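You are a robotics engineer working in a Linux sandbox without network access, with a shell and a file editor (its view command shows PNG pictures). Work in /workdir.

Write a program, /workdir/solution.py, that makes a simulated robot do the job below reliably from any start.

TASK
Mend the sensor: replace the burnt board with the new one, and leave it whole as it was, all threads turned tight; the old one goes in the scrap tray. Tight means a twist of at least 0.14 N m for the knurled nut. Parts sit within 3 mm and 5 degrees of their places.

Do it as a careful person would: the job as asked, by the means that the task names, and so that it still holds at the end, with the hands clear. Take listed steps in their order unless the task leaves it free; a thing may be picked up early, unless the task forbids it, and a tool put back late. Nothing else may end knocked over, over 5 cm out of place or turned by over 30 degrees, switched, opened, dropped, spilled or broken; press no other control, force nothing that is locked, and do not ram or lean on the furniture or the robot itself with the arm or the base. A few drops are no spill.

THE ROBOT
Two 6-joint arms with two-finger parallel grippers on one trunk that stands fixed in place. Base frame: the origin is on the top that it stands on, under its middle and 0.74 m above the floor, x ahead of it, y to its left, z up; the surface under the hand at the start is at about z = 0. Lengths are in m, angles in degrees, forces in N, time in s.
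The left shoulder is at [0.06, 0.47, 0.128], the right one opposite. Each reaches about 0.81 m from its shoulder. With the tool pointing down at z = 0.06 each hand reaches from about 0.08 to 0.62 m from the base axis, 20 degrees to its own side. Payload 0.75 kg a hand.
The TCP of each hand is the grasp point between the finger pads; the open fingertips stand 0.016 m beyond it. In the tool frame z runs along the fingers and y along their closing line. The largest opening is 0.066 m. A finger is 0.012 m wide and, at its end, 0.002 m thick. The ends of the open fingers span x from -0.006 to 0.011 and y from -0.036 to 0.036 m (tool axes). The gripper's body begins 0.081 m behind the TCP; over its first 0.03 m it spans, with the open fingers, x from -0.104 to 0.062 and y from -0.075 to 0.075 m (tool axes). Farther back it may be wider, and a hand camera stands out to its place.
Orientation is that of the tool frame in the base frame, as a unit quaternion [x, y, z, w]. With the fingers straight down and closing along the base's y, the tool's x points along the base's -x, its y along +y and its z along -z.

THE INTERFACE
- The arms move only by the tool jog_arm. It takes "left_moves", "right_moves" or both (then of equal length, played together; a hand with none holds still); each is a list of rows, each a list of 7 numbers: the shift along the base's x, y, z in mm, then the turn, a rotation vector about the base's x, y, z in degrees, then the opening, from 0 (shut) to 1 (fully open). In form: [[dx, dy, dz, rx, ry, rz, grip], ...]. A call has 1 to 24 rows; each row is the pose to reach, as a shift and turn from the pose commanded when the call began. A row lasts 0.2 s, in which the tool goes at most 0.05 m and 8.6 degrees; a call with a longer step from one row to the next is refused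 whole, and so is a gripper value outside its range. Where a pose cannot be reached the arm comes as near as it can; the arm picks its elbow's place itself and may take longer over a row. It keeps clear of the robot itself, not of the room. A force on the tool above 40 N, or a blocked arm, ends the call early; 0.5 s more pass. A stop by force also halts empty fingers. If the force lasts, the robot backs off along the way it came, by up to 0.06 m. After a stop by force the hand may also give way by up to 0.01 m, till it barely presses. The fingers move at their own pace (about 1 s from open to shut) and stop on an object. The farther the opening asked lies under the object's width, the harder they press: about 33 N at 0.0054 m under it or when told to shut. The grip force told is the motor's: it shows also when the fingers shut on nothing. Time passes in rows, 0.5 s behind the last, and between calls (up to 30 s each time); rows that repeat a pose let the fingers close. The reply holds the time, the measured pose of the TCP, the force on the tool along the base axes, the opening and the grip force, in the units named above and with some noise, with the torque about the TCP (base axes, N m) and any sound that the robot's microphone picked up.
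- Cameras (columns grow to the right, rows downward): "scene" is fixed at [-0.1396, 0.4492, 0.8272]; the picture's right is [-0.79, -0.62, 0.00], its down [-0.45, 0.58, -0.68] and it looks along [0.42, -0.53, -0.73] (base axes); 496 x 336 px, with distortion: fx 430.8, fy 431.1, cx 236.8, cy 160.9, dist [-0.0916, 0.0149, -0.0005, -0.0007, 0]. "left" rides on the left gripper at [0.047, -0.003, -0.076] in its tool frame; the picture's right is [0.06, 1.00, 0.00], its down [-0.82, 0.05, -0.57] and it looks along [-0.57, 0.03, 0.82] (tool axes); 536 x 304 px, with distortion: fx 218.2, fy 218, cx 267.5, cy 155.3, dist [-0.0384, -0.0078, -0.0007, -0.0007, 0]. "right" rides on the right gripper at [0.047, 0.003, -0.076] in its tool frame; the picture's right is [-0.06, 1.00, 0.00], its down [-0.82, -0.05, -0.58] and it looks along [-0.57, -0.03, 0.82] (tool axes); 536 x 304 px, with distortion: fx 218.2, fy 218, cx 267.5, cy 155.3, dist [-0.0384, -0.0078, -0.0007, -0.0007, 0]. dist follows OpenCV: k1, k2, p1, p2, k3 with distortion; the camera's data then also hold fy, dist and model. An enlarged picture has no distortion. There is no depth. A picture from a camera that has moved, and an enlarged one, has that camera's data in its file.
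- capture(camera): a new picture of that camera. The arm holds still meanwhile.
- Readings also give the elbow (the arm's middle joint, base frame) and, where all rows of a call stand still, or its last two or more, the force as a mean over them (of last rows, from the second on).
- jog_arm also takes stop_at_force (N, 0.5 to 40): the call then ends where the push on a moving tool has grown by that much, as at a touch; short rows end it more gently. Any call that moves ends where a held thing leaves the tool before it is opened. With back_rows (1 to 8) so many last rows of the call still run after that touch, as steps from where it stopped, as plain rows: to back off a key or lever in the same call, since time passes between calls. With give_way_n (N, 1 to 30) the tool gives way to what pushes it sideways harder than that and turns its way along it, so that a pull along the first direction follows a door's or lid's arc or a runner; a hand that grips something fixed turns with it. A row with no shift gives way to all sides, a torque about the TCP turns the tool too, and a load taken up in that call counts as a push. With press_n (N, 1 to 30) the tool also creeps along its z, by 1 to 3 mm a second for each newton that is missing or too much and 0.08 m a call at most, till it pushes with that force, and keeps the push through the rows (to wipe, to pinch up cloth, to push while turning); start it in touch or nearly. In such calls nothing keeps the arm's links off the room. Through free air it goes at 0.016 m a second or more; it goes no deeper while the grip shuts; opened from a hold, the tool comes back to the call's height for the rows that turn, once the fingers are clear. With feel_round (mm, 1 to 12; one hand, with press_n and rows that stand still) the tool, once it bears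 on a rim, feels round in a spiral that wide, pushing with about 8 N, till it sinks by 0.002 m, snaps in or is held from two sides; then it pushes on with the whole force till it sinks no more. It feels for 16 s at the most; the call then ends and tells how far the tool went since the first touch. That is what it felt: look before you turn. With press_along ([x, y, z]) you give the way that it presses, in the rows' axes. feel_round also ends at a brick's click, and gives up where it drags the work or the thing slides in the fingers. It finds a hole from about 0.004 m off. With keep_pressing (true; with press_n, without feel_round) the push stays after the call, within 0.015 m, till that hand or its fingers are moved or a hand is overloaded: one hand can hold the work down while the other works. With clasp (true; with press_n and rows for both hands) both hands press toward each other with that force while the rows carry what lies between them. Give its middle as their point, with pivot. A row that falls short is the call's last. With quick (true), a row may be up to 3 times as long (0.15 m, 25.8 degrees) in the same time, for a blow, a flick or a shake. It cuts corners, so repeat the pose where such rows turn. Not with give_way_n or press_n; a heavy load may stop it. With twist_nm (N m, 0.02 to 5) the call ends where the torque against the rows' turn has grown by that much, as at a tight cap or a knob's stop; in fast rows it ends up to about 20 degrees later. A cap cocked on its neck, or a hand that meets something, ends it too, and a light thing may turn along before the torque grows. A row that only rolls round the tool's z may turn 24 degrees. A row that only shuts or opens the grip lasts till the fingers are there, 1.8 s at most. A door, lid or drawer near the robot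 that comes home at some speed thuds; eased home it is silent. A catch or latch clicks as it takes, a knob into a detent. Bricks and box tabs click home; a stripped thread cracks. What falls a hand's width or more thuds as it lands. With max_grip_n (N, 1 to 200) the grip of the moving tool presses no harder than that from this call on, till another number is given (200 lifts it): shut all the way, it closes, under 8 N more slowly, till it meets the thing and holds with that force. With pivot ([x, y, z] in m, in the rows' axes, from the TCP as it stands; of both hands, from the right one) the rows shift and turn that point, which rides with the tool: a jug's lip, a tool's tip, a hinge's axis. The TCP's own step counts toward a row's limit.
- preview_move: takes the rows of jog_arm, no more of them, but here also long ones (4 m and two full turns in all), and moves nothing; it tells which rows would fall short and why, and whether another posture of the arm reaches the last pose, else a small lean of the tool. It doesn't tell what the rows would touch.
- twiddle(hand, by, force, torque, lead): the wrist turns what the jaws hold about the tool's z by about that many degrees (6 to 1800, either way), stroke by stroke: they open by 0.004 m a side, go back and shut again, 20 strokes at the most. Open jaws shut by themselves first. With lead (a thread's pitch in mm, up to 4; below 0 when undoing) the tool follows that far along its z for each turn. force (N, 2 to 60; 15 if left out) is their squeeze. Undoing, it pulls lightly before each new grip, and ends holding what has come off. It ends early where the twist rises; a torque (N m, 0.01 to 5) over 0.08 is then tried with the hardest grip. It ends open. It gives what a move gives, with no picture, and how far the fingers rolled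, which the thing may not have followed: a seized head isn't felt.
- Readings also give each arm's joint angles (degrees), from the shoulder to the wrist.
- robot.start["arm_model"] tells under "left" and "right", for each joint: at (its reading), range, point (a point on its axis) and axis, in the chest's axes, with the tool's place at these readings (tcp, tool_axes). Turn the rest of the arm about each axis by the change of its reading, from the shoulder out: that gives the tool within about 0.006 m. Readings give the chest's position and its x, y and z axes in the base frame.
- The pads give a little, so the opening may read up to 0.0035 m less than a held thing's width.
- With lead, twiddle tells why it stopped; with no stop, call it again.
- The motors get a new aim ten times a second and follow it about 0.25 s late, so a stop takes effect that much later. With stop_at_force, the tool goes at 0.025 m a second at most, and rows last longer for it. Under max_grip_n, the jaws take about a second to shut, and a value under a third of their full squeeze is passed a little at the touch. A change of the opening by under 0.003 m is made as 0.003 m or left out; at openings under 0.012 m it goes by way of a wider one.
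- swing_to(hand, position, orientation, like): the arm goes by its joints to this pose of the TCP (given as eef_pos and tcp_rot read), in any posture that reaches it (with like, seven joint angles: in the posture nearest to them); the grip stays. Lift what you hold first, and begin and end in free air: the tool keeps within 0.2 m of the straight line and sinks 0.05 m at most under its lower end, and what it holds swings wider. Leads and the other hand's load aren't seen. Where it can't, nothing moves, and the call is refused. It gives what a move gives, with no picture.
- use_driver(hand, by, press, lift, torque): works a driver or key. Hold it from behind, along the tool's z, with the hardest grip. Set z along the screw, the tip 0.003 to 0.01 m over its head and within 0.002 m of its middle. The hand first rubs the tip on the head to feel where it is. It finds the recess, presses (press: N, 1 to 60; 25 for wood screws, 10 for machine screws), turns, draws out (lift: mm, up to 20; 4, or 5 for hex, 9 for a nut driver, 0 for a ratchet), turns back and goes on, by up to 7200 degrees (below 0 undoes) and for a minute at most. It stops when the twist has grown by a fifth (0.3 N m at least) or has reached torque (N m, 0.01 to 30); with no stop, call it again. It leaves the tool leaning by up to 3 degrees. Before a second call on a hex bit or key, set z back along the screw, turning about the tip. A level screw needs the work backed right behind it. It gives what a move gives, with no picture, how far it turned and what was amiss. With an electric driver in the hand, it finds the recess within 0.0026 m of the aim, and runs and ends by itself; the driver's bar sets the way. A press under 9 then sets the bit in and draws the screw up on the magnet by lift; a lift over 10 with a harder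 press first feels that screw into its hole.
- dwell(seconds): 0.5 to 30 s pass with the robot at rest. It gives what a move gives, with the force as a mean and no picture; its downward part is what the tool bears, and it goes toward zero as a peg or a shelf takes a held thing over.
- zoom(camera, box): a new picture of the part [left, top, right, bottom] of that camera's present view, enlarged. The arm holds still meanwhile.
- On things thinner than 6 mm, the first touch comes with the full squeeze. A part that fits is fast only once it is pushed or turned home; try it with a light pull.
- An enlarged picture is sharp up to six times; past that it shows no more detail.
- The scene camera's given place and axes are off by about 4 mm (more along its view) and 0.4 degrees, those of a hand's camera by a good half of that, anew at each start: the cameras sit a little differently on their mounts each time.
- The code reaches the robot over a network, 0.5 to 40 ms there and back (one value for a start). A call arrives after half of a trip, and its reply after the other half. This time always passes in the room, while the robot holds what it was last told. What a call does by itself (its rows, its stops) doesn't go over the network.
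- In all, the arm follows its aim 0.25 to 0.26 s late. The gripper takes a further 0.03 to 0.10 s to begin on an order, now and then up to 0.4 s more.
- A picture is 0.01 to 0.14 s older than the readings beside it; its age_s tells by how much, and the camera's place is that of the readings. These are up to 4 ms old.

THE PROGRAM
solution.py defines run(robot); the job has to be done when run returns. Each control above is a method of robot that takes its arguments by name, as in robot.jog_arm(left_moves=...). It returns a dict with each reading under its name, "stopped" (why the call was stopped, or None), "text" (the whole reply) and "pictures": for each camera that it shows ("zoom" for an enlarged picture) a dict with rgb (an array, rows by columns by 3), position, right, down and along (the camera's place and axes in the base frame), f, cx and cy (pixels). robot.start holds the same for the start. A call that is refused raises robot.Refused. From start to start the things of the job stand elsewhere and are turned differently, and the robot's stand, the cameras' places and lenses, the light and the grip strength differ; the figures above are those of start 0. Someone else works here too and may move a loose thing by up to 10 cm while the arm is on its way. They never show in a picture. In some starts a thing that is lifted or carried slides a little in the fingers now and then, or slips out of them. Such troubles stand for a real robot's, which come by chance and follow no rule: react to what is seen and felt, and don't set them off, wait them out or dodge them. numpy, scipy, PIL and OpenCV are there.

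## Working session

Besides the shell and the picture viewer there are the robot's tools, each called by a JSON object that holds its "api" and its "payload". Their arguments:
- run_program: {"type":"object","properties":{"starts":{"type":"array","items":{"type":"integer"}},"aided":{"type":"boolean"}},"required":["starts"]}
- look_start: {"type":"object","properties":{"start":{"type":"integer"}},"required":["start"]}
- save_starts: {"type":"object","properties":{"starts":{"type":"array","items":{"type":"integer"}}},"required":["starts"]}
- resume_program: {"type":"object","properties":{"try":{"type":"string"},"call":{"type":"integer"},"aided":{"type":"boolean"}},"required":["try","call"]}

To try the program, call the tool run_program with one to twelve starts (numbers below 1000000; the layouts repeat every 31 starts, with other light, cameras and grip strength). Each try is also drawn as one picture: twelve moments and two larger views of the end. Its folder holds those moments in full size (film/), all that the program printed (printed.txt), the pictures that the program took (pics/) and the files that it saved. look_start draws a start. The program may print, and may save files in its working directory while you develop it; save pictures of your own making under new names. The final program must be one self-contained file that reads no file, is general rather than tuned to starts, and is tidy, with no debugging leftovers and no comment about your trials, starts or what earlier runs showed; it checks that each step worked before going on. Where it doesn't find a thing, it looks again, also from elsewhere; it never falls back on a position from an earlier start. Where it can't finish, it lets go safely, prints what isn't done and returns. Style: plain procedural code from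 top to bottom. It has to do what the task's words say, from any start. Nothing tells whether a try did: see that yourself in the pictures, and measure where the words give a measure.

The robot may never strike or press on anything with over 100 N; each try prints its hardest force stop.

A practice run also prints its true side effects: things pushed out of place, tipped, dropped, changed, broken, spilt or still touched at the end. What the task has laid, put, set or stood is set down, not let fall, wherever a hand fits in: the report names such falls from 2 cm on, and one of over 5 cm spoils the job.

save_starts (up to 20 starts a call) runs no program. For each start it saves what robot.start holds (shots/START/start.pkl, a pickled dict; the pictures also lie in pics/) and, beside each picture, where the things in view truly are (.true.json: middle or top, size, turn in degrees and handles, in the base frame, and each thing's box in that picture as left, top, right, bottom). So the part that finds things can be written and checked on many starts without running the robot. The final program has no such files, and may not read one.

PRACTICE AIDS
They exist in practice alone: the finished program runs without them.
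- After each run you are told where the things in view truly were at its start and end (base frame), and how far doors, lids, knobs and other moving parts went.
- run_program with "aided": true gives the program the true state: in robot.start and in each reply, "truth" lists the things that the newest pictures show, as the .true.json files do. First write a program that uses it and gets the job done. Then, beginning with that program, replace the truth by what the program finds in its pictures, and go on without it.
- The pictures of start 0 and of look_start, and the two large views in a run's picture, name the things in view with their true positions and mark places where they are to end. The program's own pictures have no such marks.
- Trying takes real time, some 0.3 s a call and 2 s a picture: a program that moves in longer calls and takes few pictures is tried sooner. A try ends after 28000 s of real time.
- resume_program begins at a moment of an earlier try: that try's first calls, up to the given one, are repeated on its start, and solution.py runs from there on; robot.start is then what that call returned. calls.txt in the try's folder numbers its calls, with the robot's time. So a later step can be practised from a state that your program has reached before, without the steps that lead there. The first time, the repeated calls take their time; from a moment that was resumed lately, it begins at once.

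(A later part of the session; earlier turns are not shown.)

```bash
cd /workdir && cat src/30_vision.py src/40_parts.py
```

```text
# ---------------------------------------------------------------- pictures

def given_camera(picture):
    return frame([picture["right"], picture["down"], picture["along"]], picture["position"])


def project(picture, points):
    """Pixels of points given in the camera's frame."""
    depth = np.maximum(points[..., 2], 1e-3)
    x, y = np.clip(points[..., 0] / depth, -1.6, 1.6), np.clip(points[..., 1] / depth, -1.2, 1.2)
    if picture.get("dist") is not None:
        k1, k2, p1, p2, k3 = picture["dist"]
        r = np.minimum(x * x + y * y, 2.8)
        s = 1 + r * (k1 + r * (k2 + r * k3))
        x, y = x * s + 2 * p1 * x * y + p2 * (r + 2 * x * x), y * s + p1 * (r + 2 * y * y) + 2 * p2 * x * y
    return np.stack([picture["cx"] + picture["f"] * x, picture["cy"] + picture.get("fy", picture["f"]) * y], -1)


def inside(picture, pixels, margin=0):
    rows, columns = picture["rgb"].shape[:2]
    u, v = pixels[..., 0], pixels[..., 1]
    return (u >= margin) & (u <= columns - 1 - margin) & (v >= margin) & (v <= rows - 1 - margin)


def sample(image, pixels):
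    pixels = pixels.astype(np.float32)
    return cv2.remap(image, pixels[..., 0], pixels[..., 1], cv2.INTER_LINEAR, borderMode=cv2.BORDER_REPLICATE)


def take(arm, points=None):
    """A picture by the hand's camera, enlarged about these points of the room if there are any."""
    robot, side = arm["robot"], arm["side"]
    if points is None:
        picture = dict(robot.capture(camera=side)["pictures"][side])
    else:
        whole = arm["lens"]
        rows, columns = whole["rgb"].shape[:2]
        pixels = project(whole, apply(inv(camera(arm)), points))
        low, high = pixels.min(0) - 8, pixels.max(0) + 8
        half = np.clip(max((high - low) / (columns, rows)), 1 / 6, 1) * np.array([columns, rows]) / 2
        middle = np.clip((low + high) / 2, half, (columns, rows) - half)
        box = [int(round(value)) for value in (*(middle - half), *(middle + half))]
        picture = dict(robot.zoom(camera=side, box=box)["pictures"]["zoom"])
    picture.update(pose=camera(arm), q=arm["q"], mount=arm["mount"], width=arm["width"], held=arm["held"],
                   table=arm["table"])
    return picture


def behind_hand(picture, points):
    """Which points (camera frame) are hidden by the fingers or by what they hold."""
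    if "mount" not in picture:
        return np.zeros(points.shape[:-1], bool)
    eye, points = picture["mount"][:3, 3], apply(picture["mount"], points)
    hidden = np.zeros(points.shape[:-1], bool)
    for back in np.r_[0:12:1.5, 12:62:3]:
        share = (TIP - back - eye[2]) / np.maximum(points[..., 2] - eye[2], 1e-3)
        x, y = (eye[k] + share * (points[..., k] - eye[k]) for k in (0, 1))
        out = abs(y) - picture["width"] / 2
        hidden |= ((share < 1) & (x < 9.8 + 0.21 * back) & (x > -2.8 - 0.13 * back) & (out > -0.7)
                   & (out < (2.5 + 0.47 * back if back < 32 else 80)))
    return hidden


def outline(a, b, r, step):
    """Points and outward normals round a rounded rectangle."""
    points, normals = [], []
    for k, corner in enumerate(((1, 1), (-1, 1), (-1, -1), (1, -1))):
        out = np.round([np.cos(k * np.pi / 2), np.sin(k * np.pi / 2)])
        across, along = (a, b - r) if k % 2 == 0 else (b, a - r)
        count = int(2 * along / step)
        for i in range(count):
            points.append(out * across + np.array([-out[1], out[0]]) * along * ((2 * i + 1) / count - 1))
            normals.append(out)
        count = int(round(r * np.pi / 2 / step))
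        for i in range(count):
            angle = (k + (i + 0.5) / count) * np.pi / 2
            normals.append(np.array([np.cos(angle), np.sin(angle)]))
            points.append(np.multiply(corner, (a - r, b - r)) + r * normals[-1])
    return np.array(points), np.array(normals)


def prism(a, b, r, low, high, x=0.0, holes=(), fillet=0.0, rims=(1, 0), solid=True):
    """An upright rounded block with holes (a, b, r, x); rims names its top (1) and bottom (0) edges."""
    loops = [(a - fillet, b - fillet, max(r - fillet, 0), 0, 1)] + [(*hole, -1) for hole in holes]
    points, normals, tops = [np.zeros((0, 3))], [np.zeros((0, 3))], [np.zeros(0, bool)]
    for la, lb, lr, lx, sign in loops:
        p, n = outline(la, lb, lr, min(1.6, la / 3.5))
        for top in rims:
            points.append(np.c_[p + (x + lx, 0), np.full(len(p), high - fillet if top else low + fillet)])
            normals.append(np.c_[sign * n, np.zeros(len(p))])
            tops.append(np.full(len(p), bool(top)))
    return dict(a=a, b=b, r=r, low=low, high=high, x=x, holes=holes, fillet=fillet, solid=solid,
                upright=a == b == r and len(rims) > 0,
                points=np.vstack(points), normals=np.vstack(normals), tops=np.concatenate(tops))


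def lifted(shape, dz, dx=0.0):
    return [dict(s, low=s["low"] + dz, high=s["high"] + dz, x=s["x"] + dx, points=s["points"] + (dx, 0, dz))
            for s in shape]


def behind(shape, points, eye):
    """Which points are hidden from the eye by the shape."""
    hidden, ray = np.zeros(len(points), bool), eye - points
    rise = np.where(abs(ray[:, 2]) < 1e-6, 1e-6, ray[:, 2])
    for s in (s for s in shape if s["solid"]):
        skin = 0.1 + 0.4 * s["fillet"]
        enter = np.clip((s["low"] + skin - points[:, 2]) / rise, 0, 1)
        leave = np.clip((s["high"] - skin - points[:, 2]) / rise, 0, 1)
        share = enter[:, None] + (leave - enter)[:, None] * np.linspace(0, 1, max(3, int(s["high"] - s["low"]) // 2))
        x, y = points[:, :1] + share * ray[:, :1] - s["x"], points[:, 1:2] + share * ray[:, 1:2]
        within = box_distance(x, y, s["a"], s["b"], s["r"]) < -skin
        for a, b, r, hx in s["holes"]:
            within &= box_distance(x - hx, y, a, b, r) > skin
        hidden |= within.any(1) & (leave != enter)
    return hidden


def edges(picture, T, shape):
    """Points and tangents of the edges that the picture shows of a shape at T (camera frame)."""
    eye = inv(T)[:3, 3]
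    points, tangents = [], []
    for s in shape:
        p, n = s["points"], s["normals"]
        along = np.cross((0, 0, 1.0), n)
        facing = ((eye - p) * n).sum(1) > 0
        if s["fillet"]:
            out = np.cross(along, eye - p)
            p = p + s["fillet"] * out / norm(out, axis=1)[:, None] * np.sign((out * n).sum(1))[:, None]
        keep = facing != s["tops"] if s["fillet"] else facing | s["tops"]
        points.append(p[keep])
        tangents.append(along[keep])
        away = eye[:2] - (s["x"], 0)
        if s["upright"] and norm(away) > 3 * s["r"]:
            z = np.arange(s["low"] + 1, s["high"] - 0.5, 1.6)
            for angle in np.arctan2(away[1], away[0]) + np.array([1, -1]) * np.arccos(s["r"] / norm(away)):
                points.append(np.c_[np.tile((s["x"] + s["r"] * np.cos(angle), s["r"] * np.sin(angle)), (len(z), 1)), z])
                tangents.append(np.tile((0, 0, 1.0), (len(z), 1)))
    points, tangents = np.vstack(points), np.vstack(tangents)
    seen = apply(T, points)
    keep = inside(picture, project(picture, seen), 3) & ~behind(shape, points, eye) & ~behind_hand(picture, seen)
    held = picture.get("held")
    if held and not picture.get("of_held"):
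        to_held = inv(held["grasp"]) @ picture["mount"]
        keep &= ~behind(held["cover"], apply(to_held, seen), to_held[:3, 3])
    return points[keep], tangents[keep]


def edge_maps(rgb, blur):
    """For twelve directions, how surely an edge of that direction runs through or near each pixel."""
    image = cv2.GaussianBlur(100 * np.log(rgb.astype(np.float32) + 25), (0, 0), 1.0)
    gx, gy = cv2.Sobel(image, cv2.CV_32F, 1, 0) / 8, cv2.Sobel(image, cv2.CV_32F, 0, 1) / 8
    xx, xy, yy = (gx * gx).sum(2), (gx * gy).sum(2), (gy * gy).sum(2)
    grain = max(0.4, float(np.sqrt(np.median(xx + yy))))
    disc = cv2.getStructuringElement(cv2.MORPH_ELLIPSE, (2 * int(blur / 2) + 1,) * 2)
    maps = []
    for angle in np.arange(12) * np.pi / 12:
        c, s = float(np.cos(angle)), float(np.sin(angle))
        power = np.maximum(c * c * xx + 2 * c * s * xy + s * s * yy, 0)
        sure = (power / (xx + yy + 1e-6)) ** 6 * np.clip((np.sqrt(power) / grain - 1.5) / 4, 0, 1)
        maps.append(cv2.GaussianBlur(cv2.dilate(sure, disc), (0, 0), blur / 2) if blur > 1 else sure)
    return np.array(maps)


def support(picture, poses, points, tangents, blur=1):
    """For each pose (camera frame), the share of the edge points that the picture bears out."""
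    cache = picture.setdefault("maps", {})
    if blur not in cache:
        cache[blur] = edge_maps(picture["rgb"], blur)
    maps, turns = cache[blur], poses[:, :3, :3].transpose(0, 2, 1).astype(np.float32)
    seen = points.astype(np.float32) @ turns + poses[:, None, :3, 3].astype(np.float32)
    pixels = project(picture, seen)
    way = project(picture, seen + 0.5 * tangents.astype(np.float32) @ turns) - pixels
    direction = np.round(np.arctan2(-way[..., 0], way[..., 1]) * 12 / np.pi).astype(int) % 12
    u = np.round(pixels[..., 0]).astype(int).clip(0, maps.shape[2] - 1)
    v = np.round(pixels[..., 1]).astype(int).clip(0, maps.shape[1] - 1)
    return np.where(inside(picture, pixels), maps[direction, v, u], 0.15).mean(1)


def varied(T, changes, middle):
    """T with each of the changes (shift, turn) made in its own axes, about the point middle."""
    steps = np.tile(np.eye(4), (len(changes), 1, 1))
    steps[:, :3, :3] = Rotation.from_rotvec(changes[:, 3:], degrees=True).as_matrix()
    steps[:, :3, 3] = changes[:, :3] + middle - steps[:, :3, :3] @ middle
    return T @ steps


def search(picture, T, edges_at, spread, middle, count=900):
    """The best of many poses round T, sought from coarse to fine."""
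    random = np.random.default_rng(0)
    changes = random.normal(size=(count, 6)) * spread
    changes[0] = 0
    reach = picture["f"] * (max(spread[:3]) + 0.5 * max(spread[3:])) / norm(apply(T, middle))
    best = T
    for blur in [b for b in (10, 6, 4) if b < 0.9 * reach] + [2, 1]:
        points, tangents = edges_at(best)
        if len(points) < 12:
            break
        thin = slice(None, None, max(1, len(points) // 160))
        for _ in range(2):
            scores = support(picture, varied(T, changes, middle), points[thin], tangents[thin], blur)
            elite = changes[np.argsort(-scores)[:count // 30]]
            best = varied(T, elite[:1], middle)[0]
            scatter = 0.3 * np.cov(elite.T) + np.diag((0.03 * spread) ** 2)
            changes = elite[random.integers(len(elite), size=count)]
            changes = changes + random.multivariate_normal(np.zeros(6), scatter, count)
            changes[0] = elite[0]
    return best


def refine(picture, T, edges_at, expected, spread, middle):
    """Moves T till its edges lie on the picture's. Also returns the information that they give."""
    image, steps = picture["rgb"].astype(np.float32), np.arange(-4.5, 4.6, 0.5)
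    information = np.zeros((6, 6))
    for _ in range(2):
        points, tangents = edges_at(T)
        if len(points) < 12:
            break
        pixels = project(picture, apply(T, points))
        way = project(picture, apply(T, points + 0.1 * tangents)) - pixels
        way /= norm(way, axis=1)[:, None] + 1e-9
        across = np.c_[way[:, 1], -way[:, 0]]
        line = pixels[:, None] + steps[None, :, None] * across[:, None]
        profile = sum(sample(image, line + k * way[:, None]) for k in (-1.5, -0.5, 0.5, 1.5)) / 4
        slope = 2 * norm(ndimage.gaussian_filter1d(profile, 1.3, axis=1, order=1), axis=2)
        left, peak, right = slope[:, 2:-4], slope[:, 3:-3], slope[:, 4:-2]
        place = steps[3:-3] + 0.25 * np.clip((left - right) / np.minimum(left - 2 * peak + right, -1e-6), -1, 1)
        worth = (((peak >= left) & (peak > right)) * np.clip((peak - 2.5) / 12, 0, 1)
                 * np.sqrt(peak / (peak.max(1, keepdims=True) + 1e-6)))
        for width in (1.5, 1.1, 0.8, 0.6, 0.6):
            tried = varied(T, np.vstack([np.zeros(6), 0.01 * np.eye(6)]), middle)
            shifts = np.array([((project(picture, apply(U, points)) - pixels) * across).sum(1) for U in tried])
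            J, misses = (shifts[1:] - shifts[0]).T / 0.01, place - shifts[0][:, None]
            weights = worth / (1 + (misses / width) ** 2) ** 2
            pick = np.arange(len(points)), weights.argmax(1)
            information = J.T @ (J * weights[pick][:, None])
            pull = gap(pose(middle), inv(T) @ expected @ pose(middle)) / spread ** 2
            change = np.linalg.solve(information + np.diag(spread ** -2.0), J.T @ (weights[pick] * misses[pick]) + pull)
            T = varied(T, change[None], middle)[0]
    return T, information


def match(picture, guess, shape, spread, edges_at=None):
    """Fits a shape near its guessed pose in the room: its pose, and how well the picture bears it out."""
    edges_at = edges_at or (lambda T: edges(picture, T, shape))
    middle = np.array([0, 0, max(s["high"] for s in shape) * 0.8 if shape else 0])
    expected, spread = inv(picture["pose"]) @ guess, np.array(spread, float)
    T, information = refine(picture, search(picture, expected, edges_at, spread, middle), edges_at,
                            expected, spread, middle)
    points, tangents = edges_at(T)
    score = support(picture, T[None], points, tangents)[0] if len(points) >= 12 else 0.0
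    return dict(pose=picture["pose"] @ T, score=float(score), seen=T, information=information, middle=middle,
                points=len(points))


# ---------------------------------------------------------------- the arm's own errors

def finger_edges(width):
    """The outline of both fingertips as the hand's camera sees it, in the tool's frame."""
    points, tangents = [], []
    for sign in (1, -1):
        for begin, end in (((8.0, 0, TIP), (-1.0, 0, TIP)), ((-1.6, 0, TIP - 1), (-3.8, 0, TIP - 18)),
                           ((8.8, 1.7, TIP - 1.5), (12.2, 9.3, TIP - 18))):
            begin, end = (np.multiply(np.add(p, (0, width / 2, 0)), (1, sign, 1)) for p in (begin, end))
            points.append(np.linspace(begin, end, 20))
            tangents.append(np.tile((end - begin) / norm(end - begin), (20, 1)))
    return np.vstack(points), np.vstack(tangents)


def find_mount(arm):
    """Corrects the camera's place on the hand by where it sees the open fingertips."""
    tips = [(x, y, z) for x in (-10, 10) for y in (-45, 45) for z in (TIP, -5)]
    picture = take(arm, apply(tool(arm), tips))
    found = match(picture, tool(arm), [], (2.5, 2.5, 2.5, 0.1, 0.1, 0.1), lambda T: finger_edges(arm["width"]))
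    if found["score"] > 0.6:
        arm["mount"] = inv(found["seen"])
    return found["score"] > 0.6


def calibrate(arm, picture, found):
    """Adds a view of the thing, which stands level on the table, and fits the joints' offsets to all views."""
    doubt = inv(found["information"] + 1e-4 * np.eye(6)) + np.diag(np.array([0.25, 0.25, 0.4, 0.15, 0.15, 0.1]) ** 2)
    views = arm["views"]
    views.append(dict(q=picture["q"], seen=found["seen"] @ pose(found["middle"]), weight=np.linalg.cholesky(inv(doubt)).T))

    def places(x):
        mount = arm["mount"] @ pose(turn=x[6:9])
        return [forward(arm, view["q"] + x[:6])[0] @ mount @ view["seen"] for view in views]

    def misfit(x):
        terms = [x[:6] / 3.0, x[6:9] / 0.15,
                 (forward(arm, views[0]["q"] + x[:6])[0] - forward(arm, views[0]["q"])[0])[:3, 3] / 6.0]
        for view, place in zip(views, places(x)):
            terms.append(view["weight"] @ gap(np.eye(4), inv(place) @ flat(x[9], x[10], found["middle"][2], x[11])))
        return np.concatenate(terms)

    begin = np.r_[arm["offset"], np.zeros(3)]
    latest = places(begin)[-1]
    best = least_squares(misfit, np.r_[begin, latest[:2, 3], yaw_of(latest)], loss="soft_l1", f_scale=1.5, max_nfev=25,
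                         x_scale="jac", ftol=1e-4)
    arm["offset"] = best.x[:6]
    return forward(arm, picture["q"] + arm["offset"])[0] @ arm["mount"] @ found["seen"]


# ---------------------------------------------------------------- the things of the job

STUD_X, STUD_TOP, BASE_TOP, NUT_SEAT, NUT_LOOSE, TRAY_FLOOR = 38.0, 82.0, 20.0, 67.0, 73.0, 4.0
HOLES = [(3.55, 3.55, 3.55, STUD_X), (3.55, 3.55, 3.55, -STUD_X)]


def kind(shape, colour, patches, **more):
    """colour: hue, its tolerance, and the ranges of saturation and brightness against the table, at the patches.
    A glossy thing has a second such colour, its glare."""
    x, y, z = patches
    return dict(shape=shape, colour=colour, half=(shape[0]["a"], shape[0]["b"]), top=shape[0]["high"],
                patches=np.array([(i * u, j * y, z) for u in x for i in (1, -1) for j in (1, -1)], float), **more)


def plate(half, corner, thick, seat, depth, colour, opening=(), extra=(), **more):
    """A part of the stack; depth is how far above its underside the fingertips take it."""
    return kind([prism(48, half, corner, 0, thick, holes=HOLES + list(opening)), *extra], colour,
                ((29, 42), 16, thick), seat=seat, x=0, depth=depth, **more)


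NUT = kind([prism(9.9, 9.9, 9.9, 2, 13, holes=[(3.2, 3.2, 3.2, 0)])], (175, 180, 0, 0.3, -1.4, 1), ((4.5,), 4.5, 13),
           seat=NUT_LOOSE, depth=5, crisp=0.75)
KINDS = {
    "base": kind([prism(62, 42, 2, 4.5, BASE_TOP, fillet=2)], (175, 50, 0.05, 0.35, -1.5, -0.1), ((25, 55), 35, BASE_TOP)),
    "burnt board": plate(25, 1, 9, 20, 2.5, (315, 35, 0.15, 0.7, -1.5, 0.3), glare=(260, 55, 0.05, 0.2, -0.8, 0.35)),
    "new board": plate(25, 1, 9, 20, 2.5, (233, 25, 0.22, 0.9, -1.5, 0.4)),
    "lamp frame": plate(22, 1, 14, 29, 5, (180, 180, 0, 0.2, -0.35, 1), [(22, 15, 0, 0)]),
    "window": plate(25, 1, 8, 43, 2, (188, 45, 0.07, 0.36, -0.5, 0.8)),
    "gel carrier": plate(22, 1, 8, 51, 2.5, (0, 25, 0.3, 1.5, -1.2, 0.6), extra=[prism(20, 13.5, 3, 8, 19, fillet=2, rims=())]),
    "bezel": plate(25, 4, 8, 59, 2, (185, 20, 0.4, 1.5, -1.8, 0.6), [(22, 15.2, 0, 0)]),
    "near nut": dict(NUT, x=STUD_X),
    "far nut": dict(NUT, x=-STUD_X),
    "scrap tray": kind([prism(75, 50, 8, 0, 25, holes=[(72, 47, 5, 0)], rims=(1,))], (30, 18, 0.35, 1.2, -1.6, 0.4),
                       ((25, 60), 36, 12)),
}
COVER = ["lamp frame", "window", "gel carrier", "bezel"]
NUTS = ["near nut", "far nut"]


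def sensor_kind(on):
    """The base with these parts and nuts on it, each at its height."""
    shape, face = list(KINDS["base"]["shape"]), KINDS["base"]
    stack = sorted((name for name in on if name not in NUTS), key=on.get)
    for name in stack:
        face = KINDS[name]
        blocks = lifted(face["shape"], face["seat"])
        if name != stack[-1]:
            blocks = [prism(s["a"], s["b"], s["r"], s["low"], s["high"], fillet=s["fillet"], rims=()) for s in blocks]
        shape += blocks
    for name in NUTS:
        x = KINDS[name]["x"]
        if name in on:
            shape += lifted(NUT["shape"], on[name], x)
        else:
            shape.append(prism(2.9, 2.9, 2.9, BASE_TOP, STUD_TOP - 1, x, rims=(1,)))
    seat = face.get("seat", 0)
    return dict(face, shape=shape, patches=face["patches"] + (0, 0, seat), top=face["top"] + seat, box=(62, 42, STUD_TOP))


def box_of(thing):
    return thing.get("box", (*thing["half"], thing["top"]))


def corners(T, thing, margin):
    a, b, top = box_of(thing)
    a, b = max(a + margin, 38), max(b + margin, 38)
    return apply(T, [(i * a, j * b, z) for i in (1, -1) for j in (1, -1) for z in (0, top)])


# ---------------------------------------------------------------- finding them in a picture

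GRID = np.stack([*np.meshgrid(np.arange(0, 500, 5.0), np.arange(-480, 485, 5.0)), np.zeros((193, 100))], -1)


def table_in(picture):
    """Where the cells of GRID lie in the picture, and which of them it shows."""
    seen = apply(inv(picture["pose"]), GRID)
    pixels = project(picture, seen)
    return pixels, inside(picture, pixels, 2) & (seen[..., 2] > 0) & (norm(seen, axis=-1) < 600) & ~behind_hand(picture, seen)


def overview(arm):
    """A whole picture; the table's colour in it becomes the measure for all other colours."""
    picture = take(arm)
    pixels, shown = table_in(picture)
    shown &= (GRID[..., 0] > 60) & (GRID[..., 0] < 400)
    if shown.sum() > 300:
        picture["table"] = arm["table"] = np.median(sample(picture["rgb"], pixels)[shown], 0)
    return picture


def colours(picture):
    """Hue, saturation and brightness of each pixel, against the table's colour."""
    if "colours" not in picture:
        change = np.log((cv2.blur(picture["rgb"], (3, 3)) + 8.0) / (picture["table"] + 8.0))
        u, v = change @ (1, 0, -1) / np.sqrt(2), change @ (1, -2, 1) / np.sqrt(6)
        picture["colours"] = np.dstack([np.degrees(np.arctan2(v, u)), np.hypot(u, v), change.mean(2)]).astype(np.float32)
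    return picture["colours"]


def likeness(picture, poses, thing):
    """For each pose (camera frame), the share of the thing's patches that have its colour."""
    h, s, b = colours(picture).transpose(2, 0, 1)
    fits = np.zeros(h.shape, bool)
    for hue, tolerance, pale, rich, dark, bright in (thing[key] for key in ("colour", "glare") if key in thing):
        fits |= (abs(wrap(h - hue)) <= tolerance) & (s >= pale) & (s <= rich) & (b >= dark) & (b <= bright)
    pixels = project(picture, thing["patches"] @ poses[:, :3, :3].transpose(0, 2, 1) + poses[:, None, :3, 3])
    u, v = np.round(pixels).astype(int).clip(0, (fits.shape[1] - 1, fits.shape[0] - 1)).transpose(2, 0, 1)
    return np.where(inside(picture, pixels), fits[v, u], 0.3).mean(1)


def fit(picture, guess, thing, spread):
    """Fits the thing's edges near the guess. A knurled rim is never crisp, and the score allows for that."""
    spread = np.array(spread, float) * (1, 1, 1, 1, 1, 0.02 if thing["half"][0] == thing["half"][1] else 1)
    found = match(picture, guess, thing["shape"], spread)
    found["score"] /= thing.get("crisp", 1)
    return found


def stood(found, point=None):
    """The pose that was found, made level about this point of the thing."""
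    point = pose(found["middle"] if point is None else point)
    return levelled(found["pose"] @ point) @ inv(point)


def candidates(picture, thing, height=0.0):
    """Where in a whole picture the thing may stand at this height: (score, pose), the best first."""
    a, b = thing["half"]
    rim, normals = outline(a, b, a if a == b else 0, a / 4)
    points, tangents = np.c_[rim, np.full(len(rim), thing["top"])], np.c_[-normals[:, 1], normals[:, 0], 0 * rim[:, 0]]
    seen = apply(inv(picture["pose"]), GRID + (0, 0, height + thing["top"]))
    cells = GRID[inside(picture, project(picture, seen)) & (seen[..., 2] > 0) & (norm(seen, axis=-1) < 560)]
    trials = []
    for yaw in range(0, 1 if a == b else 180, 10):
        places = np.tile(flat(0, 0, height, yaw), (len(cells), 1, 1))
        places[:, :2, 3] = cells[:, :2]
        poses = inv(picture["pose"]) @ places
        alike = likeness(picture, poses, thing)
        keep = alike > 0.45
        scores = support(picture, poses[keep], points, tangents, 4) * alike[keep]
        trials += [(scores[k], places[keep][k]) for k in np.argsort(-scores)[:40]]
    tried, results = [], []
    for score, place in sorted(trials, key=lambda trial: -trial[0]):
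        if score > 0.25 and len(tried) < 4 and all(norm(gap(place, other)[:2]) > b for other in tried):
            tried.append(place)
            found = fit(picture, place, thing, (4, 4, 5, 2.5, 2.5, 5))
            alike = min(1, likeness(picture, found["seen"][None], thing)[0] / 0.6)
            whole = len(edges(dict(picture, width=200), found["seen"], thing["shape"])[0]) + 1
            merit = found["score"] * alike * np.sqrt(found["points"] / whole) * (0.6 + 0.4 * score)
            results.append((merit, levelled(found["pose"], height)))
    return sorted((result for result in results if result[0] > 0.3), key=lambda result: -result[0])


def chart(job, picture):
    """Enters the bare table that a whole picture shows into the map, and what it sees there from straight above."""
    pixels, shown = table_in(picture)
    image = cv2.GaussianBlur(np.log(picture["rgb"].astype(np.float32) + 8), (0, 0), 1.2)
    uneven = cv2.morphologyEx(image, cv2.MORPH_GRADIENT, np.ones((3, 3))).max(2)
    _, saturation, brightness = sample(colours(picture), pixels).transpose(2, 0, 1)
    bare = shown & (saturation < 0.07) & (brightness > -0.7) & (sample(uneven, pixels) < 0.07)
    steep = norm(GRID[..., :2] - picture["pose"][:2, 3], axis=-1) < 0.9 * picture["pose"][2, 3]
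    tips = project(picture, apply(inv(picture["mount"]), (10, 0, TIP)))
    job["bare"] = np.where(shown & steep & (pixels[..., 1] < tips[1] - 8), bare, job["bare"] | bare)
```

```bash
cd /workdir && cat src/50_moves.py
```

```text
# ---------------------------------------------------------------- getting about

CLEAR = 105.0  # fingertips at this height pass over the sensor, also with a load
REACH = 540.0  # from a shoulder, with the fingers down
STATIONS = [(250, 150), (300, 90), (230, 280)]  # where the hands look round, each on its own side


def hand_at(P, x=0.0, y=0.0, z=0.0):
    """The tool's pose with its fingertips at this point of the frame P."""
    return P @ flat(x, y, z + TIP) @ DOWN


def to_shoulder(arm, T):
    return arm["points"][0, :2] - T[:2, 3]


def reaches(arm, T):
    return norm(to_shoulder(arm, T)) <= REACH


def radial(arm, T):
    """The level frame at T whose x points to the arm's shoulder."""
    x, y = to_shoulder(arm, T)
    return flat(*T[:3, 3], np.degrees(np.arctan2(y, x)))


def facing(arm, T):
    """T or T turned by half a turn: the one that suits the wrist and keeps the gripper's body off the trunk."""
    def merit(U):
        return U[:3, 0] @ radial(arm, U)[:3, 0] + min(0, norm(apply(U, (-100, 0, 0))[:2]) - 85) / 15

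    return max((T, T @ flat(0, 0, 0, 180)), key=merit)


def within_reach(arm, goal):
    """The goal, drawn toward the shoulder and turned a little if need be."""
    for back in range(0, 200, 10):
        for turn in (0, 20, -20):
            T = pose(back * radial(arm, goal)[:3, 0]) @ goal @ flat(0, 0, 0, turn)
            if joints_for(arm, T) is not None:
                return T
    raise Trouble("a place is out of the %s arm's reach" % arm["side"])


def travel(arm, goal, opening=None):
    """Goes to the goal; unless that is close by, at a height that clears everything."""
    here = tool(arm)
    way = gap(here, goal)
    stations = [(goal, opening)]
    if norm(way[:2]) > 45 or abs(way[5]) > 15:
        stations = [(within_reach(arm, raised(T, CLEAR + TIP - T[2, 3])), fingers)
                    for T, fingers in ((here, None), (goal, opening)) if T[2, 3] < CLEAR + TIP - 6] + stations
    for station, fingers in stations:
        if go(arm, station, opening=fingers):
            raise Trouble("the %s arm was stopped on its way" % arm["side"])


def rest(arm):
    if not arm["resting"]:
        travel(arm, with_wrist(arm, hand_at(flat(300, 1.02 * arm["points"][0, 1]), z=265), 0), OPENING)
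        arm["resting"] = True


def use(job, arm):
    """Makes this the working arm, with the other one out of its way."""
    for other in job["arms"]:
        if other is not arm:
            rest(other)
    arm["resting"] = False
    job["arm"] = arm
    return arm


def arm_for(job, *names):
    """The arm that reaches the first of these things and, if one does, the others too; gauged on first use."""
    def cost(arm):
        far = [norm(to_shoulder(arm, job["places"][name])) for name in names if name in job["places"]]
        return max(far[0], REACH), max(far) > REACH, max(far) - 40 * (arm is job["arm"])

    arm = use(job, min(job["arms"], key=cost))
    if not arm["views"]:
        learn_arm(job, arm, names[0])
    return arm


# ---------------------------------------------------------------- looking

def forms(job, name):
    """What the thing may look like: the sensor with and without the part that is in doubt."""
    if name != "sensor":
        return [KINDS[name]]
    doubt = job["doubt"]
    return [sensor_kind(job["on"])] + ([sensor_kind({**job["on"], doubt: KINDS[doubt]["seat"]})] if doubt else [])


def seat_of(job, name):
    """The pose of a part or nut on the sensor."""
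    return job["places"]["sensor"] @ flat(KINDS[name]["x"], 0, job["on"].get(name, KINDS[name]["seat"]))


def in_tray(job, P):
    return np.all(abs(apply(inv(job["places"]["scrap tray"]), P[:3, 3])[:2]) < (40, 28))


def ground(job, name, P):
    """The height of what the thing stands on at P."""
    return TRAY_FLOOR if name != "scrap tray" and in_tray(job, P) else 0.0


def look_round(arm, x, y):
    """Whole pictures to all sides from high above this place."""
    station = within_reach(arm, hand_at(radial(arm, flat(np.clip(x, 220, 330), y)), z=255))
    travel(arm, with_wrist(arm, station, -135), OPENING)
    pictures = []
    for turn in (0, 90, 90, 90):
        roll(arm, turn, OPENING)
        arm["aligned"] = arm["aligned"] or find_mount(arm)
        pictures.append(overview(arm))
    return pictures


def best_places(job, name, pictures):
    """The likeliest places of the thing in these pictures."""
    found = [c for picture in pictures for form in forms(job, name) for c in candidates(picture, form)]
    others = [P for other, P in job["places"].items() if other not in (name, "sensor", "scrap tray", *job["on"])]
    places = []
    for score, P in sorted(found, key=lambda c: -c[0]):
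        if (score > 0.44 and P[0, 3] < 450 and all(norm(gap(P, other)[:2]) > 45 for other in places)
                and all(norm(gap(P, other)[:2]) > 15 for other in others)):
            turned = abs(wrap(yaw_of(P) - yaw_of(job["places"].get(name, P)))) > 90
            places.append(P @ flat(0, 0, 0, 180 * turned))
    return places[:3]


def note_places(job, names, pictures):
    for name in names:
        for P in best_places(job, name, pictures)[:1]:
            job["places"][name] = P


def survey(job, names):
    """Looks round with both hands, each time from other stations, and notes where the named things seem to be."""
    x, y = STATIONS[job["surveys"] % len(STATIONS)]
    job["surveys"] += 1
    note_places(job, names, [picture for arm in job["arms"]
                             for picture in look_round(use(job, arm), x, y * np.sign(arm["points"][0, 1]))])


def examine(job, arm, name, P, spread):
    """An enlarged picture of the thing near P, and the best fit of it."""
    shapes = forms(job, name)
    picture = take(arm, corners(P, shapes[0], 6 + 2 * spread[0]))
    return picture, max((fit(picture, P, form, spread) for form in shapes), key=lambda found: found["score"])


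def confirm(job, arm, name, P, close):
    """Looks at the thing from above, then from close by. Returns its pose and the last picture, or None."""
    thing, floor, rough = forms(job, name)[0], ground(job, name, P), not arm["views"]
    P, top = levelled(P, floor), box_of(thing)[2]
    views = [(32, max(top + 50, 110), (7, 7, 7, 3, 3, 3) if rough else (6, 6, 2.5, 1.2, 1.2, 4)),
             (20, max(top + 14, 50), (1.5, 1.5, 1.5, 0.8, 0.8, 1))]
    least = 0.5
    for back, height, spread in views[:1 + close]:
        frame_ = radial(arm, P) if name in NUTS else facing(arm, P)
        travel(arm, within_reach(arm, hand_at(frame_, back, 0, height)), OPENING)
        picture, found = examine(job, arm, name, P, spread)
        if (found["score"] < least or tilt_of(found["pose"]) > (11 if rough else 5)
                or abs(found["pose"][2, 3] - floor) > (25 if rough else 6)):
            return None
        P, least = stood(found), max(least, 0.75 * min(found["score"], 0.9))
    return P, picture


def view_stud(job, arm, name, rise=2):
    """A picture from close above a nut's stud, and the sensor as it shows there."""
    picture = take(arm, corners(seat_of(job, name), NUT, 0))
    return picture, fit(picture, job["places"]["sensor"], sensor_kind(job["on"]), (2.5, 2.5, rise, 0.8, 0.8, 2))


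def watch_nut(job, arm, name):
    """From close above, notes anew where the sensor stands and how high the nut is. Tells whether the nut is seen."""
    picture, found = view_stud(job, arm, name)
    if found["score"] < 0.55 or tilt_of(found["pose"]) > 4:
        raise Trouble("the sensor no longer stands where it did")
    stud = found["pose"] @ flat(KINDS[name]["x"], 0)
    job["places"]["sensor"] = stood(found, (KINDS[name]["x"], 0, STUD_TOP))
    nut = fit(picture, stud @ flat(0, 0, job["on"].get(name, NUT_SEAT + 3)), NUT, (0.15, 0.15, 2.5, 0.1, 0.1, 1))
    if nut["score"] < 0.65:  # a loose nut has play on its stud
        nut = max(nut, fit(picture, stud @ flat(0, 0, NUT_LOOSE), NUT, (0.9, 0.9, 1, 0.5, 0.5, 1)),
                  key=lambda found: found["score"])
    height = (inv(stud) @ nut["pose"])[2, 3]
    seen = nut["score"] > 0.5 and NUT_SEAT - 2 < height < NUT_LOOSE + 4
    if seen:
        job["on"][name] = height
    return seen


def settle_doubt(job, arm, picture):
    """Makes out whether the part in doubt is on the sensor: a plate from this picture, a nut from closer by."""
    name, seat = job["doubt"], seat_of(job, job["doubt"])
    if name in NUTS:
        travel(arm, hand_at(levelled(pose(seat[:3, 3]) @ flat(0, 0, 0, yaw_of(tool(arm))), 0), z=96))
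        watch_nut(job, arm, name)
    else:
        found = fit(picture, seat, KINDS[name], (0.5, 0.5, 1.5, 1, 1, 1))
        sensor = inv(picture["pose"]) @ job["places"]["sensor"]
        beneath, itself = (likeness(picture, sensor[None], form)[0] for form in forms(job, "sensor"))
        if found["score"] > 0.55 and norm(gap(seat, found["pose"])[:3]) < 3.5 and itself > beneath - 0.4:
            job["on"][name] = KINDS[name]["seat"]
    job["doubt"] = None


def locate(job, arm, name, close=True):
    """Finds the thing afresh: where it was, then round about, then from everywhere. The hand stays above it."""
    last = job["places"][name]
    for stage in range(3):
        if stage == 0:
            guesses = [last]
        elif stage == 1:
            travel(arm, within_reach(arm, hand_at(radial(arm, last), 70, 0, 200)), OPENING)
            guesses = best_places(job, name, [overview(arm)])
        else:
            guesses = best_places(job, name, look_round(arm, *last[:2, 3]))
        for guess in guesses:
            if norm(to_shoulder(arm, guess)) > REACH + 25:
                continue
            result = confirm(job, arm, name, guess, close)
            if result:
                job["places"][name], job["seen by"][name] = result[0], arm["side"]
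                if name == "sensor" and job["doubt"]:
                    settle_doubt(job, arm, result[1])
                return job["places"][name]
    survey(job, [name])
    raise Trouble("the %s is not where it was" % name)


def learn_arm(job, arm, name):
    """Finds the offsets of the arm's joints from several views of one thing."""
    P = locate(job, arm, name, close=False)
    low = 0.7 * (STUD_TOP - box_of(forms(job, name)[0])[2])
    spread = (5, 5, 7, 3, 3, 3)
    for turn, lean, back, height in ((0, 0, 35, 125), (0, 0, 45, 185), (40, 0, 45, 135), (-40, 0, 45, 135),
                                     (0, -20, 25, 135), (0, 0, 25, 108)):
        view = facing(arm, P) @ flat(0, 0, 0, turn) @ flat(back, 0, height - low + TIP) @ pose(turn=(0, lean, 0)) @ DOWN
        go(arm, within_reach(arm, view))
        picture, found = examine(job, arm, name, P, spread)
        if found["score"] > 0.5:
            P, spread = levelled(calibrate(arm, picture, found), 0), (3, 3, 3, 1.5, 1.5, 1.5)
    if len(arm["views"]) < 4:
        arm["views"], arm["offset"] = [], np.zeros(6)
        raise Trouble("the %s arm could not get its bearings" % arm["side"])
    job["places"][name], job["seen by"][name] = P, None


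def glance(job, arm, name):
    """Past the held thing, from one side or the other, makes sure that the sensor or tray stands where it was seen."""
    P, thing = job["places"][name], forms(job, name)[0]
    views = [hand_at(facing(arm, P), 20, y, CLEAR + 10) for y in (100, -100)]
    for view in sorted(views, key=lambda T: abs(T[0, 3] - 240)):
        if 110 < view[0, 3] < 390:
            travel(arm, within_reach(arm, view))
            found = fit(take(arm, corners(P, thing, 10)), P, thing, (2, 2, 1.5, 0.8, 0.8, 1.5))
            if found["score"] > 0.52 and norm(gap(P, stood(found))[:2]) < (4.5 if name == "sensor" else 12):
                return
    raise Trouble("the %s no longer stands where it did" % name)


def free_spot(job, arms, name):
    """A place for the thing on bare table, near the sensor, that these arms can reach."""
    taken = np.full(GRID.shape[:2], 999.0)
    for other, P in job["places"].items():
        if other != name and other not in job["on"]:
            local = apply(inv(P), GRID)
            half = (72, 52) if other == "sensor" else KINDS[other]["half"]
            taken = np.minimum(taken, box_distance(local[..., 0], local[..., 1], *half))
    blots = ndimage.label(~job["bare"], np.ones((3, 3)))[0]
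    strange = ((blots > 0) & (np.bincount(blots.ravel())[blots] > 6) & (taken > 20)) | (norm(GRID, axis=-1) < 60)
    open_ = 5 * ndimage.distance_transform_edt(~np.pad(strange, 1, constant_values=True))[1:-1, 1:-1]
    regions = ndimage.label(open_ > 22)[0]
    open_ = open_ * (regions == np.bincount(regions[regions > 0]).argmax())
    room = np.minimum(open_, taken)

    def at(values, points):
        return ndimage.map_coordinates(values, ((points - GRID[0, 0, :2]) / 5).T[::-1], order=1)

    cells = GRID[::2, ::2, :2].reshape(-1, 2)
    for arm in arms:
        far = norm(cells - arm["points"][0, :2], axis=1)
        cells = cells[(far > 230) & (far < REACH - (8 if len(arms) > 1 else 30)) & (cells[:, 0] >= 90)]
    detour = norm(cells - job["places"]["sensor"][:2, 3], axis=1)
    for other in job["arms"]:  # the strip where one hand can pass a board to the other is kept free
        if len(arms) == 1 and other is not arms[0] and not reaches(other, job["places"]["sensor"]):
            detour += 4 * np.maximum(0, REACH + 50 - norm(cells - other["points"][0, :2], axis=1))
    toward = arms[0]["points"][0, :2] - cells
    length, width = (0, 42) if name in NUTS else (27, 52)
    best = (np.inf, None)
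    for turn in range(-60, 61, 15):
        yaws = np.arctan2(toward[:, 1], toward[:, 0]) + np.radians(turn)
        along = np.c_[np.cos(yaws), np.sin(yaws)]
        lack = np.maximum(width - np.min([at(room, cells + k * length * along) for k in (-1, 0, 1)], 0), 0)
        for x, y, need in [(0, 50, 30), (0, -50, 30), (-55, 0, 62), (55, 0, 55)][:2 + len(arms)]:  # the gripper's body
            lack = np.maximum(lack, 0.7 * (need - at(open_, cells + x * along + y * along[:, ::-1] * (-1, 1))))
        cost = detour + 0.7 * abs(turn) + 25 * lack
        k = cost.argmin()
        if cost[k] < best[0] and lack[k] < 18:
            best = (cost[k], flat(*cells[k], 0, np.degrees(yaws[k])))
    if best[1] is None:
        raise Trouble("there is no room on the table for the %s" % name)
    return best[1]
```

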